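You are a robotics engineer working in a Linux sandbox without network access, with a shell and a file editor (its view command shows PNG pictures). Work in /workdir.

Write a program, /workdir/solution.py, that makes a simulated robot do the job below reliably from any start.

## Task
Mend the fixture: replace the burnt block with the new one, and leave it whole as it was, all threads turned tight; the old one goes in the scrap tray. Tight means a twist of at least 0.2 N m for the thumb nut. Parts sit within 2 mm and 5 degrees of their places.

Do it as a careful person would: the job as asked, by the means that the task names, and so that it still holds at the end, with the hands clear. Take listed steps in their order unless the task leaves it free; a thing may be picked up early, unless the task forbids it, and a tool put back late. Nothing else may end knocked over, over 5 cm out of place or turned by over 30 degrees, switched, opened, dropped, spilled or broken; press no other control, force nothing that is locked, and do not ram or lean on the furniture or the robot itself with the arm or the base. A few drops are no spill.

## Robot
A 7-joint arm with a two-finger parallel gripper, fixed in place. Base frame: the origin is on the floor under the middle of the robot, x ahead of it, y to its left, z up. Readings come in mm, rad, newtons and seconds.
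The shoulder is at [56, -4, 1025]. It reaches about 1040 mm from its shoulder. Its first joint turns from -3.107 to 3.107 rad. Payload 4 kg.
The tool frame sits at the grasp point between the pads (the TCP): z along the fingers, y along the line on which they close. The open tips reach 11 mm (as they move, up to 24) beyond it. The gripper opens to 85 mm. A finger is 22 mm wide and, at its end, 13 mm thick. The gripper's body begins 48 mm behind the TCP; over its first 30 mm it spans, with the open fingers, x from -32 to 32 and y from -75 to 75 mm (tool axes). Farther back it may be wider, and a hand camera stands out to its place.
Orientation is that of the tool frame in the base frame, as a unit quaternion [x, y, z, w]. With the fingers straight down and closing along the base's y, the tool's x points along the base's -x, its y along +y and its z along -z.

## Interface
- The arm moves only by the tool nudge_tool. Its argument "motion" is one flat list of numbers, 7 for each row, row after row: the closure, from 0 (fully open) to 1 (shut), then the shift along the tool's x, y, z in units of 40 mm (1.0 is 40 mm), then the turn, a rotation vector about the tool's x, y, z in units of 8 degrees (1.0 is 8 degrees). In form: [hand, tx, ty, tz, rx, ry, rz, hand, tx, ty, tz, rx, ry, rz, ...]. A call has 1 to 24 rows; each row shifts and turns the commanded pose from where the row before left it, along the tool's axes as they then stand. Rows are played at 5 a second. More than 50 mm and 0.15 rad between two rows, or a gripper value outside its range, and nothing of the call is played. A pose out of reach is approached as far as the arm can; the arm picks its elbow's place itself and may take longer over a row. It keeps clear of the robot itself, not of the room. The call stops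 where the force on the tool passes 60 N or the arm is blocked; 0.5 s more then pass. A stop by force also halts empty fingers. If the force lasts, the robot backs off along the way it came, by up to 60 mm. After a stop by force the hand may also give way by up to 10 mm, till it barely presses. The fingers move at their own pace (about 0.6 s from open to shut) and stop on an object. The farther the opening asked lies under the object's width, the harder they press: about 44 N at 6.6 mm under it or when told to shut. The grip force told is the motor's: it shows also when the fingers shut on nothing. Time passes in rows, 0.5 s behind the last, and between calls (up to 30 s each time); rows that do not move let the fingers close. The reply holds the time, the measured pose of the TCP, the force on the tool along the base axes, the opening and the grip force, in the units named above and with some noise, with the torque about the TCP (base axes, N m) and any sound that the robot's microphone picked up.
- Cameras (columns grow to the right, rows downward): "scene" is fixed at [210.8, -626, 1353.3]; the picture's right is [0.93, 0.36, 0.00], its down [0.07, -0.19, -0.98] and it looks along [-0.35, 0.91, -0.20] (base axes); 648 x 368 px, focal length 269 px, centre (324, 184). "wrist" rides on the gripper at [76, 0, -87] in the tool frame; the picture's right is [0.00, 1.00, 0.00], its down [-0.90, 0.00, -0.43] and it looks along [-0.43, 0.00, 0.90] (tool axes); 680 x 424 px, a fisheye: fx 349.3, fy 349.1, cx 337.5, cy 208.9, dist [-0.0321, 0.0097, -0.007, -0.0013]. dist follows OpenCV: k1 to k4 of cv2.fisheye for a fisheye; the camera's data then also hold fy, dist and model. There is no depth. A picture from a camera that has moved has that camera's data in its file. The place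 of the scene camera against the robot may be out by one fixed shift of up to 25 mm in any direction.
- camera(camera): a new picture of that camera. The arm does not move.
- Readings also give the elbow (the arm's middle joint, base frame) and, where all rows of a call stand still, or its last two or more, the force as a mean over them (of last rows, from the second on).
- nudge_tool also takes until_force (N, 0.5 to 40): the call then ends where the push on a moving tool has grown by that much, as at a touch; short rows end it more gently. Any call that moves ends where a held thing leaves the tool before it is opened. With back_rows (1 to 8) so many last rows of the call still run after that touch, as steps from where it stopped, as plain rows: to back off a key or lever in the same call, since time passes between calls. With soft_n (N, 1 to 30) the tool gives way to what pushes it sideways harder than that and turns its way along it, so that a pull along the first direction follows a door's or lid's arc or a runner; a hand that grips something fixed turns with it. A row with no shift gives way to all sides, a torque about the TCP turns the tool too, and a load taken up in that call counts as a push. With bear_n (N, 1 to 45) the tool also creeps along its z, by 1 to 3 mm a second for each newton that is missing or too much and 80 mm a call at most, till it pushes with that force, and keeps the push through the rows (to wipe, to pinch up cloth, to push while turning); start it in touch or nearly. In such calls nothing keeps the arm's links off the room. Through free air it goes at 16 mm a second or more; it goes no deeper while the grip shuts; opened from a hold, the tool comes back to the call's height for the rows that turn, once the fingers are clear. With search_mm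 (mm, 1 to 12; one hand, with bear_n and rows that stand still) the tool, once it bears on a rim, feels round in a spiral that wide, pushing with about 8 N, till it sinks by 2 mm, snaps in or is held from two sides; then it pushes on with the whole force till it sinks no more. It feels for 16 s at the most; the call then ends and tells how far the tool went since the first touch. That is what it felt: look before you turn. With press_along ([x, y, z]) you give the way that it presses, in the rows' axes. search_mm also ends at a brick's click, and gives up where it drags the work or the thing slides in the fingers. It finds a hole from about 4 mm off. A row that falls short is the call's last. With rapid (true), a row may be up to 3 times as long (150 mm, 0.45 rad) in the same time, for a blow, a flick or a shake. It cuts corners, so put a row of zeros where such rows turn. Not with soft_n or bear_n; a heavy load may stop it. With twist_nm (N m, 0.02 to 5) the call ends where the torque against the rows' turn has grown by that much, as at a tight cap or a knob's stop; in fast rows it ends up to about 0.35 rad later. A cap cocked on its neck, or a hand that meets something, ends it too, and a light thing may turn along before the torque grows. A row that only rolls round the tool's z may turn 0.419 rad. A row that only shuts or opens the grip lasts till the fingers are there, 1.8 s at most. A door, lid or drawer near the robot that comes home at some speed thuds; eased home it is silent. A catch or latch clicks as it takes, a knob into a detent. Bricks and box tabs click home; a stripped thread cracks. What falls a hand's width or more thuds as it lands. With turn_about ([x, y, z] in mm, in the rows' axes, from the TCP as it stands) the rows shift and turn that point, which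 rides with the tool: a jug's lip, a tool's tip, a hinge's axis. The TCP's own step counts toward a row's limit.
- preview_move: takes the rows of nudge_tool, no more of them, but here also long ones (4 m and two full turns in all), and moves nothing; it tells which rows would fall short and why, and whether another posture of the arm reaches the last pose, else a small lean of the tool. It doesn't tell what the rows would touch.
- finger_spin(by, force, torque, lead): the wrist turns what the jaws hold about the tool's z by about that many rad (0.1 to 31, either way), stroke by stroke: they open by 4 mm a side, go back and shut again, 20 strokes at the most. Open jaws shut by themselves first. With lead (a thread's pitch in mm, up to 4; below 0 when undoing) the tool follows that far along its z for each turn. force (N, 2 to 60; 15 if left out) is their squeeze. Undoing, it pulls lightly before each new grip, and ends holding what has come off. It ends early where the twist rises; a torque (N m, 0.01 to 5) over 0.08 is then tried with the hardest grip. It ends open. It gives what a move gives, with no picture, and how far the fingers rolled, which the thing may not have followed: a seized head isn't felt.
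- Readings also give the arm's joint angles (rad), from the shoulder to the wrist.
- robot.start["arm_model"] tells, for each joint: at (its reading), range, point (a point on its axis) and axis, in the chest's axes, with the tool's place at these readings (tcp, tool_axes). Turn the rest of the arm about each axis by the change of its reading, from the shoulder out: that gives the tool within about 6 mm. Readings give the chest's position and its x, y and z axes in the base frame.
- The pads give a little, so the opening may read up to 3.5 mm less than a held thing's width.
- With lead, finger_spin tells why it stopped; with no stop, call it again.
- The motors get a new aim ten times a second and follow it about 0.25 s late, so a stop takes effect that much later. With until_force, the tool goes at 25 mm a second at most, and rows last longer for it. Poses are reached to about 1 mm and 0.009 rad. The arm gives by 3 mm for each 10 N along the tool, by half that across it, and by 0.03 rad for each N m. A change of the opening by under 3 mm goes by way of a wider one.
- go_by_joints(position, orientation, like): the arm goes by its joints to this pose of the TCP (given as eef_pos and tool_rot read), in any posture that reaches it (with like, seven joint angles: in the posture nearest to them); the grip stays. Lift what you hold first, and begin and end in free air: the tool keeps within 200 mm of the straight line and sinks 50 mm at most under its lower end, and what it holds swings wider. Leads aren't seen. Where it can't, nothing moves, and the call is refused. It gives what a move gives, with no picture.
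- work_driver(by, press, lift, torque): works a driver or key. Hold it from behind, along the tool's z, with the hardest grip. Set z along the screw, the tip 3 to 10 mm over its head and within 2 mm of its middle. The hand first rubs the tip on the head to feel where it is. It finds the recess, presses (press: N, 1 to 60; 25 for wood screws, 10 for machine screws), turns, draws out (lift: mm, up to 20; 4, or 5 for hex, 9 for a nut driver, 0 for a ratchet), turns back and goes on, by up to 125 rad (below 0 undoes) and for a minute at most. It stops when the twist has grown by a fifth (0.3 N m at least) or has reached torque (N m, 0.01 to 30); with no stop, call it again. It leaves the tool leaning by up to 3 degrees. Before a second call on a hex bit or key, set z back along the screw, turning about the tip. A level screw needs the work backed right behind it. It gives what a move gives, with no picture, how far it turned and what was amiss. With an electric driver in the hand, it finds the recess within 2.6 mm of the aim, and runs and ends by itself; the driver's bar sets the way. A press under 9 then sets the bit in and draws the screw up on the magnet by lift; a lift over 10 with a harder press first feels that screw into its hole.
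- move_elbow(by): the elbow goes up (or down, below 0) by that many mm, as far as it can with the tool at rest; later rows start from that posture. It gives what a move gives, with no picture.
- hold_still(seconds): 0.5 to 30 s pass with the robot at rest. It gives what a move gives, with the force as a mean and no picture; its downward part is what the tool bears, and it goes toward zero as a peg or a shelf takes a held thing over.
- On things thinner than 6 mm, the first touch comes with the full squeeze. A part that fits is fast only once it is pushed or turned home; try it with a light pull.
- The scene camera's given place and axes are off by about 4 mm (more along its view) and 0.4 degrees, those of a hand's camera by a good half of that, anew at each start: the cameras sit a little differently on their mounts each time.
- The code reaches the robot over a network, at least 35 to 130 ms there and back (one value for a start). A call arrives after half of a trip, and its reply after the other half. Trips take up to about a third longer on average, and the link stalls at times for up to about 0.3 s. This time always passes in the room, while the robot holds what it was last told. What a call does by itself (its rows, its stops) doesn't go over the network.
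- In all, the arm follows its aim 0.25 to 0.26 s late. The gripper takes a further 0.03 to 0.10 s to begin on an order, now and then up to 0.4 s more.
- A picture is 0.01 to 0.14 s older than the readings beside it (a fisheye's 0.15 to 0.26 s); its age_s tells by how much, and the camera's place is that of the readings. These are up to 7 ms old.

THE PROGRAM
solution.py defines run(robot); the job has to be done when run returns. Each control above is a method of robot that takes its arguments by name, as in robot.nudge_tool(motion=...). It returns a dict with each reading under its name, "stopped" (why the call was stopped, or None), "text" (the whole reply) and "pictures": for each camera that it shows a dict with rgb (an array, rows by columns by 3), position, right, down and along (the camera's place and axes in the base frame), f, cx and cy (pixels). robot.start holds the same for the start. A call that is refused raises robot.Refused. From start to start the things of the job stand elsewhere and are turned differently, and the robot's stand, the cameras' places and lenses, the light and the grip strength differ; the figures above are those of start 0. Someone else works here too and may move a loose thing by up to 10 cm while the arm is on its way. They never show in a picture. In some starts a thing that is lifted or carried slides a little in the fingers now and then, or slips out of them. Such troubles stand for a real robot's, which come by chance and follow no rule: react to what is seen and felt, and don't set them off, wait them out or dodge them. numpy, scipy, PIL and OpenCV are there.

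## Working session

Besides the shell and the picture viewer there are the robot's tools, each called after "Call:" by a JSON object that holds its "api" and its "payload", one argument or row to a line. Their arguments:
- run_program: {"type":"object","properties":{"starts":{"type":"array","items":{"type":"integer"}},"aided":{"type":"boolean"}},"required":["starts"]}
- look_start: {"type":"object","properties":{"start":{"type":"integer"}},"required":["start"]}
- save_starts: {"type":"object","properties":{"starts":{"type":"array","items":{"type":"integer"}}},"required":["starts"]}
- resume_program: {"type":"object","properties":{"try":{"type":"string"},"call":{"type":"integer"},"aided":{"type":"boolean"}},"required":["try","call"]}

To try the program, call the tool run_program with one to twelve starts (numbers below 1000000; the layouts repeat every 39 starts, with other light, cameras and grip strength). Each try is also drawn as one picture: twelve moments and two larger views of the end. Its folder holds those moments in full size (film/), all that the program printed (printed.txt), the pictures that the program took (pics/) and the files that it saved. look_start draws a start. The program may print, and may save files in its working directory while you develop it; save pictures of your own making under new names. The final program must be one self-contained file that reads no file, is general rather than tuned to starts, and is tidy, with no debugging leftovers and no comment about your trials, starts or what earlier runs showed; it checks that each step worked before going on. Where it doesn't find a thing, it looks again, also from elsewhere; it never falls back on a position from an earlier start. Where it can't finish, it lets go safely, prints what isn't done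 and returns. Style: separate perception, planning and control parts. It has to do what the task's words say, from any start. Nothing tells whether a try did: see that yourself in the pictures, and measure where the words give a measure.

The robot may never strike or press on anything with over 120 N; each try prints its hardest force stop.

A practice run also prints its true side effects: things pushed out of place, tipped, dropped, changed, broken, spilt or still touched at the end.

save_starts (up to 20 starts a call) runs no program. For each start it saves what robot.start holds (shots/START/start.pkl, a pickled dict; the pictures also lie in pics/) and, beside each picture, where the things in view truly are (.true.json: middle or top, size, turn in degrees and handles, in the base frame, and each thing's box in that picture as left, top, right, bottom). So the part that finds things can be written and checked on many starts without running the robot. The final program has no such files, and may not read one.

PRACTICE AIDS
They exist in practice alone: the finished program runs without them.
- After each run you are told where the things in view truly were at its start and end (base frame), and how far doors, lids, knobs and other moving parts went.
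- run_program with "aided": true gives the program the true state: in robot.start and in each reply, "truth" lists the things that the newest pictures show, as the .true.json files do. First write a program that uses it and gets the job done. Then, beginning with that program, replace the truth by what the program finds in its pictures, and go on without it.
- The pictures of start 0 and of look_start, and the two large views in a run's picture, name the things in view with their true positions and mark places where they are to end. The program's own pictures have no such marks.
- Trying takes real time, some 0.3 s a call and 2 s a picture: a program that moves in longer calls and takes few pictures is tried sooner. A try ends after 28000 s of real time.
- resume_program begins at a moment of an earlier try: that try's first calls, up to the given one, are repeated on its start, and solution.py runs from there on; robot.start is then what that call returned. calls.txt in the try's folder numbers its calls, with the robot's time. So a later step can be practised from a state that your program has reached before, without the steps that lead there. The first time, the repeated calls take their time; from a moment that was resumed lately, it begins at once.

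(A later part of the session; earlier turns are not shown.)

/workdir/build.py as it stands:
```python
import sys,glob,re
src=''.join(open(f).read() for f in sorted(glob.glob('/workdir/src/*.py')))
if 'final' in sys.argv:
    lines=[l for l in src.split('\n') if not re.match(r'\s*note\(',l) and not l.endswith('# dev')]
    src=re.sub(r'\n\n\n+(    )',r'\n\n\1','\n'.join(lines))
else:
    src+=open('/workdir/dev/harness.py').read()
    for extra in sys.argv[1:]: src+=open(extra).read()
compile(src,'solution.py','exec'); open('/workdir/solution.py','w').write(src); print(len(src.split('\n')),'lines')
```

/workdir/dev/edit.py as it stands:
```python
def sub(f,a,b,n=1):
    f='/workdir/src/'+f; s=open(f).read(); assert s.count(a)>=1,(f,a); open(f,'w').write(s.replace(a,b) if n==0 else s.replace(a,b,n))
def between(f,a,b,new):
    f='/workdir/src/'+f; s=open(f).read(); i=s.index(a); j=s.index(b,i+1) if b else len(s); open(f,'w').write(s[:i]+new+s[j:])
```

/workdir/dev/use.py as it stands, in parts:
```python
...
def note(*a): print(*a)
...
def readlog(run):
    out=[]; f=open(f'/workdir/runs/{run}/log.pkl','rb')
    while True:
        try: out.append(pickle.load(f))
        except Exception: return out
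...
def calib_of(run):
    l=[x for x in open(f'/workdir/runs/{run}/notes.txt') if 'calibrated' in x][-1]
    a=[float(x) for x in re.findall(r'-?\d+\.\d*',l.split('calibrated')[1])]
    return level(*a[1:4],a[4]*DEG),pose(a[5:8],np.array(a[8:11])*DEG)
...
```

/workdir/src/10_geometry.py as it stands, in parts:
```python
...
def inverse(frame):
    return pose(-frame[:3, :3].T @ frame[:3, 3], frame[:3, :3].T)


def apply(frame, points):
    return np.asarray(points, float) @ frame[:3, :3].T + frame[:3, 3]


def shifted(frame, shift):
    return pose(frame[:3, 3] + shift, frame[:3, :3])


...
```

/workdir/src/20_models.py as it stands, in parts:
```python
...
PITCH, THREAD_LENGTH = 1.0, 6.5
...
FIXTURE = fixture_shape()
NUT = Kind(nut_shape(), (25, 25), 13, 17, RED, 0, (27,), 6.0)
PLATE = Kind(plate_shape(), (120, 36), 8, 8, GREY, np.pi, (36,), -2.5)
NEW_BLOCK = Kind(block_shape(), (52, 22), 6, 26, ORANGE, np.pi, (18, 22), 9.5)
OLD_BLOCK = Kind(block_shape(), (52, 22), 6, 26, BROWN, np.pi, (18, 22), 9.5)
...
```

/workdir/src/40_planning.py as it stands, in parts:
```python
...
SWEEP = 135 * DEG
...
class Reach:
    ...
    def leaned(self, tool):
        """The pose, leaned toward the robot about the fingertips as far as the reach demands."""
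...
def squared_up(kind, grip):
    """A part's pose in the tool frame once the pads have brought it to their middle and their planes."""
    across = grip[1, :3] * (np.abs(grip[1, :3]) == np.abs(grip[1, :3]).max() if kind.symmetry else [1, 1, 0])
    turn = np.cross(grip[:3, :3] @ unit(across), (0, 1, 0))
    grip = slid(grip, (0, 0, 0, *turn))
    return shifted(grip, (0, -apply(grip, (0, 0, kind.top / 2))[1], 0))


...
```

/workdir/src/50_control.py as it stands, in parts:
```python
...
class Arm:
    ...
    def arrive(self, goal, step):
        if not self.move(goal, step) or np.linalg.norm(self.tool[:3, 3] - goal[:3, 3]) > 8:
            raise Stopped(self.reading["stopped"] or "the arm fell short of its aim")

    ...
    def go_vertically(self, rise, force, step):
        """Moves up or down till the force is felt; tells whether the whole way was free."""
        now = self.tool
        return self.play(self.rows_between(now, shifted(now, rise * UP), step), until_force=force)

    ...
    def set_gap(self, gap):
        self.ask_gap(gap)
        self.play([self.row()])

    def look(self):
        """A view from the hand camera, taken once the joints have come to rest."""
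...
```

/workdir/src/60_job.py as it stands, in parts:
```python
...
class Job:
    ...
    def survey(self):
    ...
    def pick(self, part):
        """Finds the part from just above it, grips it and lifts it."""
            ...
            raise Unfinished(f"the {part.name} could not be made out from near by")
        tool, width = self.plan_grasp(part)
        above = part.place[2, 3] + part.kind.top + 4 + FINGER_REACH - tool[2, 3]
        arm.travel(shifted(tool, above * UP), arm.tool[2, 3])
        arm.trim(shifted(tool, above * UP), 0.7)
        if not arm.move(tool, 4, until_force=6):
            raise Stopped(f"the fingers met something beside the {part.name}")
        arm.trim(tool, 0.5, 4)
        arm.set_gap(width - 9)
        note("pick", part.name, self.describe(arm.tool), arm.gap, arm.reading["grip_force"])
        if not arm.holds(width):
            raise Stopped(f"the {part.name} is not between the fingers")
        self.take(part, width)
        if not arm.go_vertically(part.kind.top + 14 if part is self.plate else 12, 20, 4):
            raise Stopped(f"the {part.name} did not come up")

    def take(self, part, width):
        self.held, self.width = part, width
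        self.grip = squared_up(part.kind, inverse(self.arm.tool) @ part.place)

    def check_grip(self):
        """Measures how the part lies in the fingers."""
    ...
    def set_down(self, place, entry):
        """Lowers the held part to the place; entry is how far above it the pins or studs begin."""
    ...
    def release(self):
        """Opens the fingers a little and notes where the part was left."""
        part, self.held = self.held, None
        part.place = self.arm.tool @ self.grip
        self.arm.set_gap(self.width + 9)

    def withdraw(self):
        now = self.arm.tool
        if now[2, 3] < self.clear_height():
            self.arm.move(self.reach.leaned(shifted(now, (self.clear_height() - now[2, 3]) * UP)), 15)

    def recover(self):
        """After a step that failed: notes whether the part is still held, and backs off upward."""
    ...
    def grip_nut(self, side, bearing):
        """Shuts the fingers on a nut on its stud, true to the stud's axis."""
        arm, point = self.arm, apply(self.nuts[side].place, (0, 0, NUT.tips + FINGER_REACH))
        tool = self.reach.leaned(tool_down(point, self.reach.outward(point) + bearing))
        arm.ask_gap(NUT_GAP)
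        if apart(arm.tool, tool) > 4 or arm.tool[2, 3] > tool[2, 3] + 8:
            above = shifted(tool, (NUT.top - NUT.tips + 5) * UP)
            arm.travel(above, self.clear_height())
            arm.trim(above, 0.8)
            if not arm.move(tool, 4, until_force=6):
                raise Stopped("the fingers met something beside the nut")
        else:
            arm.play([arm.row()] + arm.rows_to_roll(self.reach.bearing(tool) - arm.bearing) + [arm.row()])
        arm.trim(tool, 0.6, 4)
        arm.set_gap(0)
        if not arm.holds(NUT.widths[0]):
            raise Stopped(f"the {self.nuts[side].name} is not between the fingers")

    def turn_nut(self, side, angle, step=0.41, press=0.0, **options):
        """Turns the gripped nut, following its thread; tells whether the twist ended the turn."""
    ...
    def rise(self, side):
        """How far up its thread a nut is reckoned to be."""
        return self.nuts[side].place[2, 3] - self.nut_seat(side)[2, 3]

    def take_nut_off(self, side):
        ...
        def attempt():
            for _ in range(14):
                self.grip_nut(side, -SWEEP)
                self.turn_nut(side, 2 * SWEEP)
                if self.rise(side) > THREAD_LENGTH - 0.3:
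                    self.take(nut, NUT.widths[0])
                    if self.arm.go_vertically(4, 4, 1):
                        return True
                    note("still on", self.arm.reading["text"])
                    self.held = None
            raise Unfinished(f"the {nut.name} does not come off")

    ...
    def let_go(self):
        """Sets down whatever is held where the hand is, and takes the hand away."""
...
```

```bash
cd /workdir && python3 - <<'E'
exec(open('dev/edit.py').read())
sub('20_models.py','RED, 0, (27,), 6.0)','RED, 0, (27,), 3.5)')
sub('20_models.py','(36,), -2.5)','(36,), -6.0)')
sub('20_models.py','(18, 22), 9.5)','(18, 22), 7.5)',0)
sub('60_job.py','arm.set_gap(width - 9)','arm.set_gap(0)')
sub('60_job.py','''                self.turn_nut(side, 2 * SWEEP)
                if self.rise(side) > THREAD_LENGTH - 0.3:
                    self.take(nut, NUT.widths[0])
                    if self.arm.go_vertically(4, 4, 1):
                        return True
                    note("still on", self.arm.reading["text"])
                    self.held = None
''','''                gripped = inverse(self.arm.tool) @ nut.place
                self.turn_nut(side, 2 * SWEEP)
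                if self.rise(side) > THREAD_LENGTH - 0.3 and self.arm.go_vertically(4, 4, 1):
                    self.take(nut, NUT.widths[0], gripped)
                    return True
''')
sub('60_job.py','''    def take(self, part, width):
        self.held, self.width = part, width
        self.grip = squared_up(part.kind, inverse(self.arm.tool) @ part.place)''','''    def take(self, part, width, grip):
        self.held, self.width, self.grip = part, width, squared_up(part.kind, grip)''')
sub('60_job.py','self.take(part, width)','self.take(part, width, inverse(arm.tool) @ part.place)')
E
cat > dev/p_slide.py <<'E'

def _run(robot):
    job=Job(robot); arm=job.arm
    job.survey(); b=job.new_block; home=b.place
    for k in range(10):
        try:
            job.pick(b); note("lifted",arm.reading["t"]); job.check_grip()
            arm.arrive(job.reach.leaned(shifted(arm.tool,(0,0,45))),25); job.check_grip()
            t=arm.tool; arm.arrive(job.reach.leaned(shifted(t,(-40,0,0))),25); arm.arrive(t,25)
            job.set_down(home,0); job.release(); job.withdraw(); b.place=home
        except Stopped as e:
            note("MISHAP",e,arm.reading["t"]); job.recover(); arm.look()
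    job.let_go()
E
python3 build.py dev/p_slide.py
```

```text
1234 lines
```

Call:
{"api": "run_program", "payload": {
  "starts": [47,48,75,50,66]
}}

```text
start 47: the program ran to its end; ended at 317 s after 286 calls; force stops 0; side effects: none; picture: runs/018_start47/film.png
truly, at the start (base frame, mm): new block middle [478.0, 590.0, 763.0], turned -61.0 degrees; clamp plate middle [278.0, 603.0, 795.0], turned -45.0 degrees; thumb nut middle [245.0, 636.0, 807.0], turned -45.0 degrees; thumb nut middle [310.0, 571.0, 807.0], turned -45.0 degrees; burnt block middle [278.0, 603.0, 798.0], turned -45.0 degrees; scrap tray top [568.0, 430.0, 754.0], turned -27.0 degrees
truly, at the end (base frame, mm): new block middle [478.0, 590.0, 763.0], turned -61.0 degrees; clamp plate middle [278.0, 603.0, 795.0], turned -45.0 degrees; thumb nut middle [245.0, 636.0, 807.0], turned -45.0 degrees; thumb nut middle [310.0, 571.0, 807.0], turned -45.0 degrees; burnt block middle [278.0, 603.0, 798.0], turned -45.0 degrees; scrap tray top [568.0, 430.0, 754.0], turned -27.0 degrees; scrap tray middle [568.0, 430.0, 765.0], turned -27.0 degrees

start 48: the program ran to its end; ended at 313 s after 281 calls; force stops 0; side effects: none; picture: runs/018_start48/film.png
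truly, at the start (base frame, mm): new block middle [382.0, 349.0, 763.0], turned -154.0 degrees; clamp plate middle [278.0, 462.0, 795.0], turned -45.0 degrees; thumb nut middle [245.0, 494.0, 807.0], turned -45.0 degrees; thumb nut middle [310.0, 429.0, 807.0], turned -45.0 degrees; burnt block middle [278.0, 462.0, 798.0], turned -45.0 degrees; scrap tray top [514.0, 322.0, 754.0], turned -34.0 degrees; scrap tray middle [514.0, 322.0, 765.0], turned -34.0 degrees
truly, at the end (base frame, mm): new block middle [385.0, 350.0, 763.0], turned -155.0 degrees; clamp plate middle [278.0, 462.0, 795.0], turned -45.0 degrees; thumb nut middle [245.0, 494.0, 807.0], turned -45.0 degrees; thumb nut middle [310.0, 429.0, 807.0], turned -45.0 degrees; burnt block middle [278.0, 462.0, 798.0], turned -45.0 degrees; scrap tray top [514.0, 322.0, 754.0], turned -34.0 degrees; scrap tray middle [514.0, 322.0, 765.0], turned -34.0 degrees

start 75: the program ran to its end; ended at 307 s after 287 calls; force stops 0; side effects: none; picture: runs/018_start75/film.png
truly, at the start (base frame, mm): new block middle [248.0, 480.0, 763.0], turned 94.0 degrees; clamp plate middle [136.0, 603.0, 795.0], turned -45.0 degrees; thumb nut middle [104.0, 636.0, 807.0], turned -45.0 degrees; thumb nut middle [169.0, 571.0, 807.0], turned -45.0 degrees; burnt block middle [136.0, 603.0, 798.0], turned -45.0 degrees; scrap tray top [354.0, 545.0, 754.0], turned -48.0 degrees; scrap tray middle [354.0, 545.0, 765.0], turned -48.0 degrees
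truly, at the end (base frame, mm): new block middle [249.0, 482.0, 763.0], turned 95.0 degrees; clamp plate middle [136.0, 603.0, 795.0], turned -45.0 degrees; thumb nut middle [104.0, 636.0, 807.0], turned -45.0 degrees; thumb nut middle [169.0, 571.0, 807.0], turned -45.0 degrees; burnt block middle [136.0, 603.0, 798.0], turned -45.0 degrees; scrap tray top [354.0, 545.0, 754.0], turned -48.0 degrees; scrap tray middle [354.0, 545.0, 765.0], turned -48.0 degrees

start 50: the program ran to its end; ended at 297 s after 283 calls; force stops 0; side effects: none; picture: runs/018_start50/film.png
truly, at the start (base frame, mm): new block middle [413.0, 580.0, 763.0], turned -36.0 degrees; clamp plate middle [243.0, 639.0, 795.0], turned -45.0 degrees; thumb nut middle [210.0, 671.0, 807.0], turned -45.0 degrees; thumb nut middle [275.0, 606.0, 807.0], turned -45.0 degrees; burnt block middle [243.0, 639.0, 798.0], turned -45.0 degrees; scrap tray top [486.0, 464.0, 754.0], turned -42.0 degrees; scrap tray middle [486.0, 464.0, 765.0], turned -42.0 degrees
truly, at the end (base frame, mm): new block middle [413.0, 582.0, 763.0], turned -36.0 degrees; clamp plate middle [243.0, 639.0, 795.0], turned -45.0 degrees; thumb nut middle [210.0, 671.0, 807.0], turned -45.0 degrees; thumb nut middle [275.0, 606.0, 807.0], turned -45.0 degrees; burnt block middle [243.0, 639.0, 798.0], turned -45.0 degrees; scrap tray top [486.0, 464.0, 754.0], turned -42.0 degrees; scrap tray middle [486.0, 464.0, 765.0], turned -42.0 degrees

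start 66: the program ran to its end; ended at 322 s after 288 calls; force stops 0; side effects: none; picture: runs/018_start66/film.png
truly, at the start (base frame, mm): new block middle [296.0, 445.0, 763.0], turned 22.0 degrees; clamp plate middle [207.0, 532.0, 795.0], turned -45.0 degrees; thumb nut middle [175.0, 565.0, 807.0], turned -45.0 degrees; thumb nut middle [240.0, 500.0, 807.0], turned -45.0 degrees; burnt block middle [207.0, 532.0, 798.0], turned -45.0 degrees; scrap tray top [464.0, 427.0, 754.0], turned -45.0 degrees
truly, at the end (base frame, mm): new block middle [296.0, 445.0, 763.0], turned 21.0 degrees; clamp plate middle [207.0, 532.0, 795.0], turned -45.0 degrees; thumb nut middle [175.0, 565.0, 807.0], turned -45.0 degrees; thumb nut middle [240.0, 500.0, 807.0], turned -45.0 degrees; burnt block middle [207.0, 532.0, 798.0], turned -45.0 degrees; scrap tray top [464.0, 427.0, 754.0], turned -45.0 degrees; scrap tray middle [464.0, 427.0, 765.0], turned -45.0 degrees
```

```bash
cd /workdir && cat > dev/events.py <<'E'
import re,glob,sys,numpy as np
for run in sorted(glob.glob(f'/workdir/runs/{sys.argv[1]}_*')):
    out=[]
    for l in open(run+'/notes.txt'):
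        m=re.match(r'\[(\d+)\] grip (.*?) ([\d.]+) \[(.*?)\] \[(.*?)\] \[(.*?)\]',l)
        if m:
            d=np.array(m[5].split(),float); r=np.array(m[6].split(),float)
            if abs(d[2])>1.7 or abs(d[0])>1.3 or abs(r[1])>2.5 or float(m[3])<0.55: out.append(f"[{m[1]}]{m[2][:7]} {m[3]} dx{d[0]:.1f} dz{d[2]:.1f} sw{r[1]:.1f}")
        elif 'MISHAP' in l or 'ODD' in l: out.append(l.split(' t:')[0].strip()[:110])
        elif 'lifted' in l: out.append('L')
        elif 'STOPPED' in l and 'it sank' not in l: out.append(l.strip().split(';')[0][:90])
        elif 'KEYS' in l and 'since the first' not in l: out.append(l.strip()[:90])
    print(run.split('start')[1],'; '.join(out))
E
python3 dev/events.py 018
```

```text
47 [35] MISHAP the new block is not between the fingers 50.60; L; L; L; L; L; L; L; L; L
48 L; L; L; L; L; L; L; L; L; L; [274] MISHAP the new block left the fingers 305.90
50 L; L; [72] MISHAP the new block left the fingers 84.50; L; [91] MISHAP the new block left the fingers 102.60; L; L; L; L; L; L; L
66 L; L; L; L; L; L; L; L; L; [250]new blo 0.98 dx-0.2 dz2.5 sw0.3; L
75 L; L; [79]new blo 0.91 dx-0.1 dz3.3 sw-0.3; L; L; L; [151]new blo 1.00 dx-0.4 dz2.5 sw-0.2; L; L; L; L; L
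```

```bash
cd /workdir && sed -n 1,8p runs/018_start47/notes.txt | cut -c1-260; python3 - <<'E'
exec(open('dev/use.py').read())
for run,a,b in (('018_start47',33,38),('018_start50',66,74),('018_start50',86,92),('018_start48',268,275)):
    L=readlog(run); F,_=calib_of(run)
    for i in range(a,b):
        n,k,r=L[i]
        if 'eef_pos' in r: print(run[-2:],i,n,len(k.get('motion',[]))//7,r['t'],apply(inverse(F),r['eef_pos']),r['finger_gap'],r['grip_force'],r['wrist_force'],r['stopped'] and r['stopped'][:50],[ (x,r[x]) for x in r if 'sound' in x or 'hear' in x])
E
grep -A2 MISHAP runs/018_start50/notes.txt | cut -c1-200
```

```text
[27] calibrated 0.98 [277.89 602.86 784.66] -45.18 [-0.56  1.1   4.65] [-0.06  0.    0.29]
[27] spot new block [(0.85, '(151.0,133.1,-35.0 yaw 163.8 tilt 0.0)')]
[30] spot new block as expected 0.98 (151.2,132.6,-35.0 yaw 164.0 tilt 0.0)
[35] pick new block (151.5,132.6,-3.9 yaw 164.0 tilt 0.3) 0.00 31.40
[35] MISHAP the new block is not between the fingers 50.60
[43] spot new block [(0.0, '(151.2,132.6,-35.0 yaw 164.0 tilt 0.0)'), (0.95, '(226.3,199.0,-35.0 yaw 143.1 tilt 0.0)'), (0.0, '(238.0,186.6,-35.0 yaw 97.7 tilt 0.0)'), (0.0, '(241.2,204.6,-35.0 yaw 67.7 tilt 0.0)'), (0.28, '(213.1,208.8,-35.0 yaw 145.0 tilt 0.
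[47] spot new block as expected 0.90 (225.6,198.5,-34.9 yaw 142.0 tilt 0.0)
[55] pick new block (226.1,195.4,-3.3 yaw 142.4 tilt 9.9) 18.30 38.50
47 33 nudge_tool 6 48.4 [151.45 132.74  -2.96] 29.5 0.0 [-0.3, -0.2, 0.8] None []
47 34 nudge_tool 2 49.4 [151.52 132.67  -3.96] 29.5 0.2 [0.0, 0.5, -0.2] None []
47 35 nudge_tool 1 50.6 [151.45 132.6   -3.86] 0.0 31.4 [1.3, -0.1, -0.6] None []
47 36 hold_still 0 51.7 [151.38 132.53  -3.96] 0.0 31.6 [0.1, 1.1, -1.3] None []
47 37 nudge_tool 1 52.7 [151.45 132.6   -3.96] 10.1 0.1 [-0.1, 0.5, -0.8] None []
50 66 nudge_tool 6 79.1 [160.09  81.23  -3.4 ] 28.6 0.1 [1.1, -0.8, 0.5] None []
50 67 nudge_tool 2 80.1 [160.3  81.3  -4.4] 28.6 0.1 [-0.2, 0.6, -0.1] None []
50 68 nudge_tool 2 81.0 [159.67  80.24  -3.2 ] 28.6 0.0 [-0.7, -0.1, 0.5] None []
50 69 nudge_tool 1 82.0 [159.67  80.24  -3.3 ] 18.0 38.9 [0.5, 0.0, -0.2] None []
50 70 nudge_tool 4 83.5 [159.88  80.59   9.8 ] 3.4 34.5 [0.9, 0.6, 1.5] None []
50 71 hold_still 0 84.5 [159.88  80.59   9.8 ] 3.4 34.3 [0.1, 0.5, 3.0] None []
50 73 hold_still 0 85.7 [159.88  80.59   9.8 ] 3.4 33.9 [-0.1, 1.3, 2.0] None []
50 86 nudge_tool 2 98.3 [160.8   79.96  -4.3 ] 28.6 0.0 [0.1, 0.2, 0.1] None []
50 87 nudge_tool 2 99.3 [160.3   81.02  -4.2 ] 28.6 0.0 [-0.5, -0.3, -0.1] None []
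50 88 nudge_tool 1 100.2 [160.37  80.95  -4.4 ] 18.0 39.3 [-0.2, 0.6, 0.4] None []
50 89 nudge_tool 4 101.6 [160.51  81.94  10.1 ] 3.2 33.4 [0.9, 0.2, 3.2] None []
50 90 hold_still 0 102.6 [160.58  81.73  10.1 ] 3.2 34.2 [1.0, 0.6, 3.0] None []
48 268 hold_still 0 301.2 [154.53  -6.23  53.96] 17.8 42.7 [-0.2, 0.3, -0.2] None []
48 270 nudge_tool 2 302.6 [126.39 -34.09  53.36] 17.8 43.4 [1.2, 0.4, -0.2] None []
48 271 nudge_tool 2 303.7 [153.33  -6.16  53.56] 17.8 42.4 [-0.6, 0.2, -0.7] None []
48 272 nudge_tool 2 304.7 [154.53  -5.81  14.36] 6.4 3.3 [0.5, -1.4, 3.2] None []
48 273 hold_still 0 305.9 [154.32  -5.88  14.96] 0.3 32.9 [0.8, 0.3, 2.6] None []
[72] MISHAP the new block left the fingers 84.50
[80] spot new block as expected 0.97 (160.5,80.5,-34.9 yaw -171.2 tilt 0.0)
[88] pick new block (160.4,80.9,-4.4 yaw -171.3 tilt 0.3) 18.00 39.30
--
[91] MISHAP the new block left the fingers 102.60
[100] spot new block as expected 0.97 (160.9,81.6,-35.0 yaw -171.4 tilt 0.0)
[105] pick new block (160.7,81.7,-4.2 yaw -171.3 tilt 0.0) 17.80 38.40
```

```bash
cd /workdir; ls; wc -l src/*; cat src/10_geometry.py src/20_models.py
```

```text
build.py
dev
dump.py
mont.py
pics
runs
sh.py
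shots
shp.py
solution.py
src
start0
vis.py
   68 src/10_geometry.py
  151 src/20_models.py
  178 src/30_perception.py
   78 src/35_parts.py
   84 src/40_planning.py
  132 src/50_control.py
  495 src/60_job.py
 1186 total
"""Mend the fixture: swap its burnt block for the new one and screw the clamp plate down again.

Lengths are in mm, angles in rad, poses are 4 x 4 matrices in the robot's base frame.
The parts of this file: geometry, models of the parts, perception, planning, control, the job.
"""
import cv2
import numpy as np
from scipy.spatial.transform import Rotation

# ----------------------------------------------------------------------------------------------
# Geometry
# ----------------------------------------------------------------------------------------------

UP = np.array([0.0, 0.0, 1.0])
DEG = np.pi / 180


def pose(place=(0, 0, 0), turn=(0, 0, 0)):
    """A pose from a place and a rotation vector or matrix."""
    turn = np.asarray(turn, float)
    result = np.eye(4)
    result[:3, :3] = turn if turn.ndim == 2 else Rotation.from_rotvec(turn).as_matrix()
    result[:3, 3] = place
    return result


def level(x, y, z, yaw=0.0):
    return pose((x, y, z), (0, 0, yaw))


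def inverse(frame):
    return pose(-frame[:3, :3].T @ frame[:3, 3], frame[:3, :3].T)


def apply(frame, points):
    return np.asarray(points, float) @ frame[:3, :3].T + frame[:3, 3]


def shifted(frame, shift):
    return pose(frame[:3, 3] + shift, frame[:3, :3])


def rotvec(matrix):
    return Rotation.from_matrix(matrix[:3, :3]).as_rotvec()


def heading(vector):
    return np.arctan2(vector[1], vector[0])


def tilt(frame):
    """The angle between a frame's z axis and the vertical, upward."""
    return np.arccos(np.clip(frame[2, 2], -1, 1))


def wrap(angle, period=2 * np.pi):
    return (angle + period / 2) % period - period / 2


def unit(vectors):
    return vectors / np.maximum(np.linalg.norm(vectors, axis=-1, keepdims=True), 1e-9)


def apart(a, b):
    """The level distance between two poses."""
    return np.hypot(*(a[:2, 3] - b[:2, 3]))


# ----------------------------------------------------------------------------------------------
# Models of the parts
#
# A loose part's frame lies in the middle of its underside, x along its length. The fixture's
# frame lies on its deck between the two studs, x along the plate, y toward the copper ring.
# ----------------------------------------------------------------------------------------------

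STUD_X, STUD_TOP, PIN_TOP = 46.0, 26.0, 5.0
PLATE_Z, NUT_Z, GUIDE_TOP = 5.9, 13.8, 7.0
DECK = (-75.0, 75.0, -22.0, 150.0)
DECK_HEIGHT = 35.0
RING = (0.0, 84.0, 0.8)
PITCH, THREAD_LENGTH = 1.0, 6.5
TRAY_FLOOR, TRAY_RIM = 4.0, 30.0
FINGER_REACH, FINGER_WIDTH, FINGER_THICKNESS = 23.5, 22.0, 13.0


def circle(centre, radius, count):
    """Points and tangents along a level circle."""
    angles = (np.arange(count) + 0.5) * 2 * np.pi / count
    spokes = np.column_stack([np.cos(angles), np.sin(angles), np.zeros(count)])
    return np.array(centre) + radius * spokes, np.cross(UP, spokes)


def line(start, end, spacing):
    """Points and tangents along a straight edge, without its corners."""
    start, way = np.array(start, float), np.subtract(end, start)
    count = max(2, int(np.linalg.norm(way) / spacing))
    return start + np.linspace(0, 1, count + 2)[1:-1, None] * way, np.tile(unit(way), (count, 1))


def rectangle(x0, x1, y0, y1, z, spacing):
    corners = [(x0, y0, z), (x1, y0, z), (x1, y1, z), (x0, y1, z)]
    return [line(corners[i - 1], corners[i], spacing) for i in range(4)]


def rim(radius, z, side):
    """A circle round the z axis that is an edge only on its near (1) or its far (-1) side."""
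    points, tangents = circle((0, 0, z), radius, 48)
    return points, tangents, side * np.cross(tangents, UP)


def box(x0, x1, y0, y1, z0, z1):
    """A convex solid as outward normals and their offsets."""
    return np.vstack([np.eye(3), -np.eye(3)]), np.array([x1, y1, z1, -x0, -y0, -z0], float)


def drum(radius, z0, z1, x=0.0):
    spokes = circle((0, 0, 0), 1.0, 16)[0]
    return np.vstack([spokes, UP, -UP]), np.r_[radius + x * spokes[:, 0], z1, -z0]


class Shape:
    """The edges by which a rigid thing is seen and the convex solids with which it hides."""

    def __init__(self, edges, solids):
        self.points = np.vstack([edge[0] for edge in edges] or [np.zeros((0, 3))])
        self.tangents = np.vstack([edge[1] for edge in edges] or [np.zeros((0, 3))])
        self.facing = np.vstack([edge[2] if len(edge) > 2 else 0 * edge[0] for edge in edges] or [np.zeros((0, 3))])
        self.solids = solids

    def hides(self, eye, points):
        """Which points cannot be seen from the eye; all in the shape's own frame."""
        hidden = np.zeros(len(points), bool)
        for normals, offsets in self.solids:
            rate = (eye - points) @ normals.T + 1e-9
            crossing = (offsets - 0.3 - points @ normals.T) / rate
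            hidden |= np.where(rate < 0, crossing, 0).max(1) < np.where(rate > 0, crossing, 1).min(1)
        return hidden


def fixture_shape():
    """The fixture as it is met, with the plate and the nuts on."""
    edges = [circle(RING, 21.8, 40), circle(RING, 8.0, 20)]
    solids = [box(-60, 60, -18, 18, 0, NUT_Z - 0.3), box(-11, 11, -9, 9, 0, 23)]
    for side in (-1, 1):
        edges.append(circle((side * STUD_X, 0, NUT_Z + 16.8), 3.45, 16))
        edges.append(line((-32, side * 17.9, NUT_Z - 0.1), (32, side * 17.9, NUT_Z - 0.1), 3))
        solids.append(drum(13.5, NUT_Z + 7, NUT_Z + 16.6, side * STUD_X))
        for y in (32.15, 105.15):
            edges += rectangle(side * 45.1, side * 54.85, y, y + 29.7, GUIDE_TOP, 3)
    return Shape(edges, solids)


def nut_shape():
    edges = [circle((0, 0, 16.9), 3.65, 32), rim(13.4, 16.9, 1), rim(13.85, 16.3, -1), rim(13.8, 8.2, 1),
             circle((0, 0, 0), 3.4, 16), circle((0, 0, 0), 7.5, 24)]
    return Shape(edges, [drum(13.2, 8.2, 16.3), drum(7.5, 0, 8.7)])


def plate_shape():
    edges = rectangle(-59.9, 59.9, -17.9, 17.9, 7.8, 3) + rectangle(-11.6, 11.6, -9.7, 9.7, 7.8, 2)
    edges += [circle((side * STUD_X, 0, 7.8), 3.7, 20) for side in (-1, 1)]
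    return Shape(edges, [box(-60, 60, -18, 18, 0, 7.8)])


def block_shape():
    edges = rectangle(-26, 26, -11, 11, 6, 2) + rectangle(-26, 26, -11, 11, 0, 2)
    for side in (-1, 1):
        edges += [circle((side * 19, 0, z), 2.45, 14) for z in (0, 6)]
        edges.append(line((side * 10.9, -7, 6), (side * 10.9, 7, 6), 2))
        points, tangents = line((side * 10.95, -7, 19), (side * 10.95, 7, 19), 2)
        edges.append((points, tangents, np.tile((-side, 0, 0), (len(points), 1))))
    return Shape(edges, [box(-26, 26, -11, 11, 0, 6), box(-11, 11, -9, 9, 5, 19.2)])


def tray_shape():
    return Shape(rectangle(-59, 59, -74, 74, TRAY_RIM, 5), [])


def hand_shape(gap):
    """The fingers with their links and the gripper's body, in the tool frame."""
    inner = gap / 2
    tip = FINGER_REACH - 12 * (gap / 85) ** 3
    solids = [box(-34, 34, -75, 75, -90, -46)]
    for y0, y1, x, z in ((inner - 1.5, inner + 15, 12.5, tip + 1), (inner + 3, inner + 45, 21, tip - 26)):
        solids += [box(-x, x, y0, y1, -50, z), box(-x, x, -y1, -y0, -50, z)]
    return Shape([], solids)


class Kind:
    """How a kind of part looks and how it is gripped.

    outline: length and width as seen from above, at the height 'seen_at'; top: its height;
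    colour: ranges of hue in degrees, saturation and value; symmetry: the turn about z after
    which it is the same; widths: what the fingers span across and along it; tips: how far over
    its underside the fingertips end.
    """

    def __init__(self, shape, outline, seen_at, top, colour, symmetry, widths=(), tips=0.0):
        self.shape, self.outline, self.seen_at, self.top = shape, outline, seen_at, top
        self.colour, self.symmetry, self.widths, self.tips = colour, symmetry, widths, tips


RED = ((-25, 13), (0.40, 1), (0.15, 1))
ORANGE = ((14, 46), (0.50, 1), (0.20, 1))
YELLOW = ((32, 70), (0.50, 1), (0.20, 1))
COPPER = ((0, 70), (0.10, 1), (0.10, 1))
BROWN = ((-40, 45), (0.10, 0.75), (0.03, 0.45))
BLUE = ((203, 245), (0.22, 1), (0.12, 1))
TEAL = ((130, 203), (0.15, 1), (0.10, 1))
GREY = ((-60, 300), (0, 0.24), (0.22, 1))

FIXTURE = fixture_shape()
NUT = Kind(nut_shape(), (25, 25), 13, 17, RED, 0, (27,), 3.5)
PLATE = Kind(plate_shape(), (120, 36), 8, 8, GREY, np.pi, (36,), -6.0)
NEW_BLOCK = Kind(block_shape(), (52, 22), 6, 26, ORANGE, np.pi, (18, 22), 7.5)
OLD_BLOCK = Kind(block_shape(), (52, 22), 6, 26, BROWN, np.pi, (18, 22), 7.5)
TRAY = Kind(tray_shape(), (120, 150), TRAY_RIM, TRAY_RIM, YELLOW, np.pi)
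```

```bash
cd /workdir; cat src/30_perception.py
```

```text
# ----------------------------------------------------------------------------------------------
# Perception
# ----------------------------------------------------------------------------------------------

MOUNT_DOUBT = np.array([3.0, 3.0, 4.0, 0.005, 0.005, 0.005])
EDGE_CONTRAST = 7.0


class View:
    """One picture of the fisheye hand camera, with the places of the camera and the tool."""

    def __init__(self, picture, tool, gap, mount_error):
        self.rgb = picture["rgb"].astype(np.float32)
        self.hsv = cv2.cvtColor(cv2.GaussianBlur(self.rgb, (0, 0), 0.7) / 255, cv2.COLOR_RGB2HSV)
        axes = np.column_stack([picture["right"], picture["down"], picture["along"]])
        self.stated = pose(picture["position"], rotvec(axes))
        self.camera = self.stated @ mount_error
        self.focal = np.array([picture["f"], picture["fy"]])
        self.centre = np.array([picture["cx"], picture["cy"]])
        self.lens = np.r_[np.asarray(picture["dist"])[::-1], 1.0]
        self.tool, self.hand = tool, hand_shape(gap)

    def pixels(self, local):
        """Pixels of points given in the camera's frame."""
        radius = np.hypot(local[..., 0], local[..., 1])
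        angle = np.minimum(np.arctan2(radius, local[..., 2]), 1.3)
        scale = angle * np.polyval(self.lens, angle ** 2) / np.maximum(radius, 1e-9)
        return local[..., :2] * scale[..., None] * self.focal + self.centre

    def project(self, points):
        return self.pixels(apply(inverse(self.camera), points))

    def ray(self, pixel):
        offset = (np.asarray(pixel) - self.centre) / self.focal
        angle = bent = np.linalg.norm(offset)
        for _ in range(8):
            angle = bent / np.polyval(self.lens, angle ** 2)
        return self.camera[:3, :3] @ np.r_[unit(offset) * np.sin(angle), np.cos(angle)]

    def inside(self, pixels):
        size = np.array(self.rgb.shape[1::-1])
        in_lens = np.linalg.norm((pixels - self.centre) / self.focal, axis=-1) < 0.97
        return in_lens & np.all((pixels > 4) & (pixels < size - 5), axis=-1)

    def sees(self, points, things=()):
        """Which points are in the picture and behind neither the hand nor one of the things."""
        seen = self.inside(self.project(points))
        for shape, place in [(self.hand, self.tool), *things]:
            local = inverse(place)
            seen &= ~shape.hides(apply(local, self.camera[:3, 3]), apply(local, points))
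        return seen

    def mask(self, colour):
        (hue0, hue1), (sat0, sat1), (val0, val1) = colour
        hue, sat, val = cv2.split(self.hsv)
        hit = (hue - hue0) % 360 <= hue1 - hue0
        hit &= (sat >= sat0) & (sat <= sat1) & (val >= val0) & (val <= val1 + 0.01)
        return hit.astype(np.float32)

    def share(self, colour, points, things=()):
        """The share of the points in sight that show the colour; 0 if hardly any is in sight."""
        seen = self.sees(points, things)
        if seen.mean() < 0.2:
            return 0.0
        return float(sample(self.mask(colour), self.project(points[seen])[None]).mean())


def sample(image, pixels, smooth=cv2.INTER_LINEAR):
    return cv2.remap(image, pixels.astype(np.float32), None, smooth)


def edges_in_sight(view, shape, place, others):
    eye = apply(inverse(place), view.camera[:3, 3])
    facing = ((eye - shape.points) * shape.facing).sum(1) >= 0
    return facing & view.sees(apply(place, shape.points), [(shape, place), *others])


def edge_normals(view, in_camera, points, tangents):
    pixels = view.pixels(apply(in_camera, points))
    along = unit(view.pixels(apply(in_camera, points + 0.1 * tangents)) - pixels)
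    return pixels, along[:, ::-1] * [1, -1]


def nearest_edges(view, pixels, normals, reach):
    """For each pixel, the offset along its normal to the clearest edge near it, and its contrast."""
    steps = np.arange(-reach - 1.5, reach + 1.6, 0.5)
    lines = pixels[:, None] + steps[:, None] * normals[:, None]
    beside = 0.7 * normals[:, None, ::-1] * [1, -1]
    profile = sum(sample(view.rgb, lines + k * beside, cv2.INTER_CUBIC) for k in (-1, 0, 1)) / 3
    slope = np.linalg.norm(profile[:, 2:] - profile[:, :-2], axis=2)
    before, here, after, steps = slope[:, :-2], slope[:, 1:-1], slope[:, 2:], steps[2:-2]
    peaks = np.where((here >= before) & (here >= after), here, 0)
    best = np.arange(len(pixels)), (peaks * np.exp(-(steps / reach) ** 2)).argmax(1)
    bend = np.minimum(before[best] - 2 * here[best] + after[best], -1e-6)
    return steps[best[1]] + np.clip(0.25 * (before[best] - after[best]) / bend, -0.5, 0.5), peaks[best]


def match_edges(view, shape, in_camera, reach, others):
    """The shape's edge points in sight, where the picture shows them, and how clearly."""
    seen = edges_in_sight(view, shape, view.camera @ in_camera, others)
    if not seen.any():
        return np.zeros((0, 3)), np.zeros((0, 2)), np.zeros((0, 2)), np.zeros(0)
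    pixels, normals = edge_normals(view, in_camera, shape.points[seen], shape.tangents[seen])
    offsets, contrast = nearest_edges(view, pixels, normals, reach)
    weights = np.clip(contrast / EDGE_CONTRAST - 1, 0, 1)
    return shape.points[seen], pixels + offsets[:, None] * normals, normals, weights


def fit_edges(views, shape, in_camera, doubt, reaches, others=()):
    """Least squares over unknowns x, expected 0 +- doubt, that lay a shape's edges on the views'.

    in_camera(x, view) is the shape's pose in that camera. Returns x and the share of the edge
    points in sight that ended on an edge of the picture.
    """
    def misses(x):
        return np.concatenate([((view.pixels(apply(in_camera(x, view), points)) - found) * normals).sum(1)
                               for view, (points, found, normals, _) in zip(views, matches)])

    x = np.zeros(len(doubt))
    for reach in reaches:
        matches = [match_edges(view, shape, in_camera(x, view), reach, others) for view in views]
        clear = np.concatenate([match[3] for match in matches])
        if len(clear) < 20:
            return x, 0.0
        miss = misses(x)
        slopes = np.column_stack([(misses(x + 1e-3 * step) - miss) / 1e-3 for step in np.diag(doubt)])
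        for _ in range(4):
            weighted = slopes.T * (clear / (1 + (miss / (0.25 * reach)) ** 2))
            step = -np.linalg.solve(weighted @ slopes + np.eye(len(x)), weighted @ miss + x / doubt)
            x, miss = x + step * doubt, miss + slopes @ step
    return x, float(np.mean(clear * (np.abs(miss) < 1.0)))


def nudged(place, x):
    """A pose shifted by x[:3] and turned by x[3:] about its origin, along the outer frame's axes."""
    return pose(place[:3, 3] + x[:3], pose(turn=x[3:])[:3, :3] @ place[:3, :3])


def fit_pose(views, shape, guess, doubt, others=(), reaches=(5, 3, 2, 2)):
    """The pose near the guess that suits the views best, and the share of edges that agree."""
    x, support = fit_edges(views, shape, lambda x, view: inverse(view.camera) @ nudged(guess, x),
                           np.array(doubt, float), reaches, others)
    return nudged(guess, x), support


def find_fixture(view):
    """Poses at which the view shows two red nuts, the copper ring and the blue deck, best first."""
    count, _, stats, centres = cv2.connectedComponentsWithStats(view.mask(RED).astype(np.uint8))
    largest = sorted(range(1, count), key=lambda i: -stats[i, cv2.CC_STAT_AREA])[:12]
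    rays = [view.ray(centres[i]) for i in largest if stats[i, cv2.CC_STAT_AREA] > 40]
    drops = [ray / -ray[2] for ray in rays if ray[2] < -0.3]
    ring, deck = circle(RING, 15, 16)[0], circle(RING, 34, 16)[0]
    found = []
    for left in drops:
        for right in drops:
            depth = 2 * STUD_X / max(np.linalg.norm(right - left), 1e-6)
            if not 80 < depth < 900:
                continue
            middle = view.camera[:3, 3] + depth * (left + right) / 2 - (NUT_Z + 12) * UP
            guess = level(*middle, heading(right - left))
            if min(view.share(COPPER, apply(guess, ring)), view.share(BLUE, apply(guess, deck))) > 0.5:
                found.append(fit_pose([view], FIXTURE, guess, (8, 8, 20, 1e-4, 1e-4, 0.1), (), (6, 4, 3, 2, 2)))
    return [place for place, support in sorted(found, key=lambda f: -f[1]) if support > 0.5]


def calibrate(views, guess):
    """The fixture's pose and the error of the camera's stated place, from views all round it."""
    def fixture(x):
        return nudged(guess, np.r_[x[:3], 0, 0, x[3]])

    def in_camera(x, view):
        return inverse(view.stated @ pose(x[4:7], x[7:])) @ fixture(x)

    doubt = np.r_[10, 10, 10, 0.05, MOUNT_DOUBT]
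    x, support = fit_edges(views, FIXTURE, in_camera, doubt, (14, 12, 9, 7, 5, 3, 2, 2))
    return fixture(x), pose(x[4:7], x[7:]), support
```

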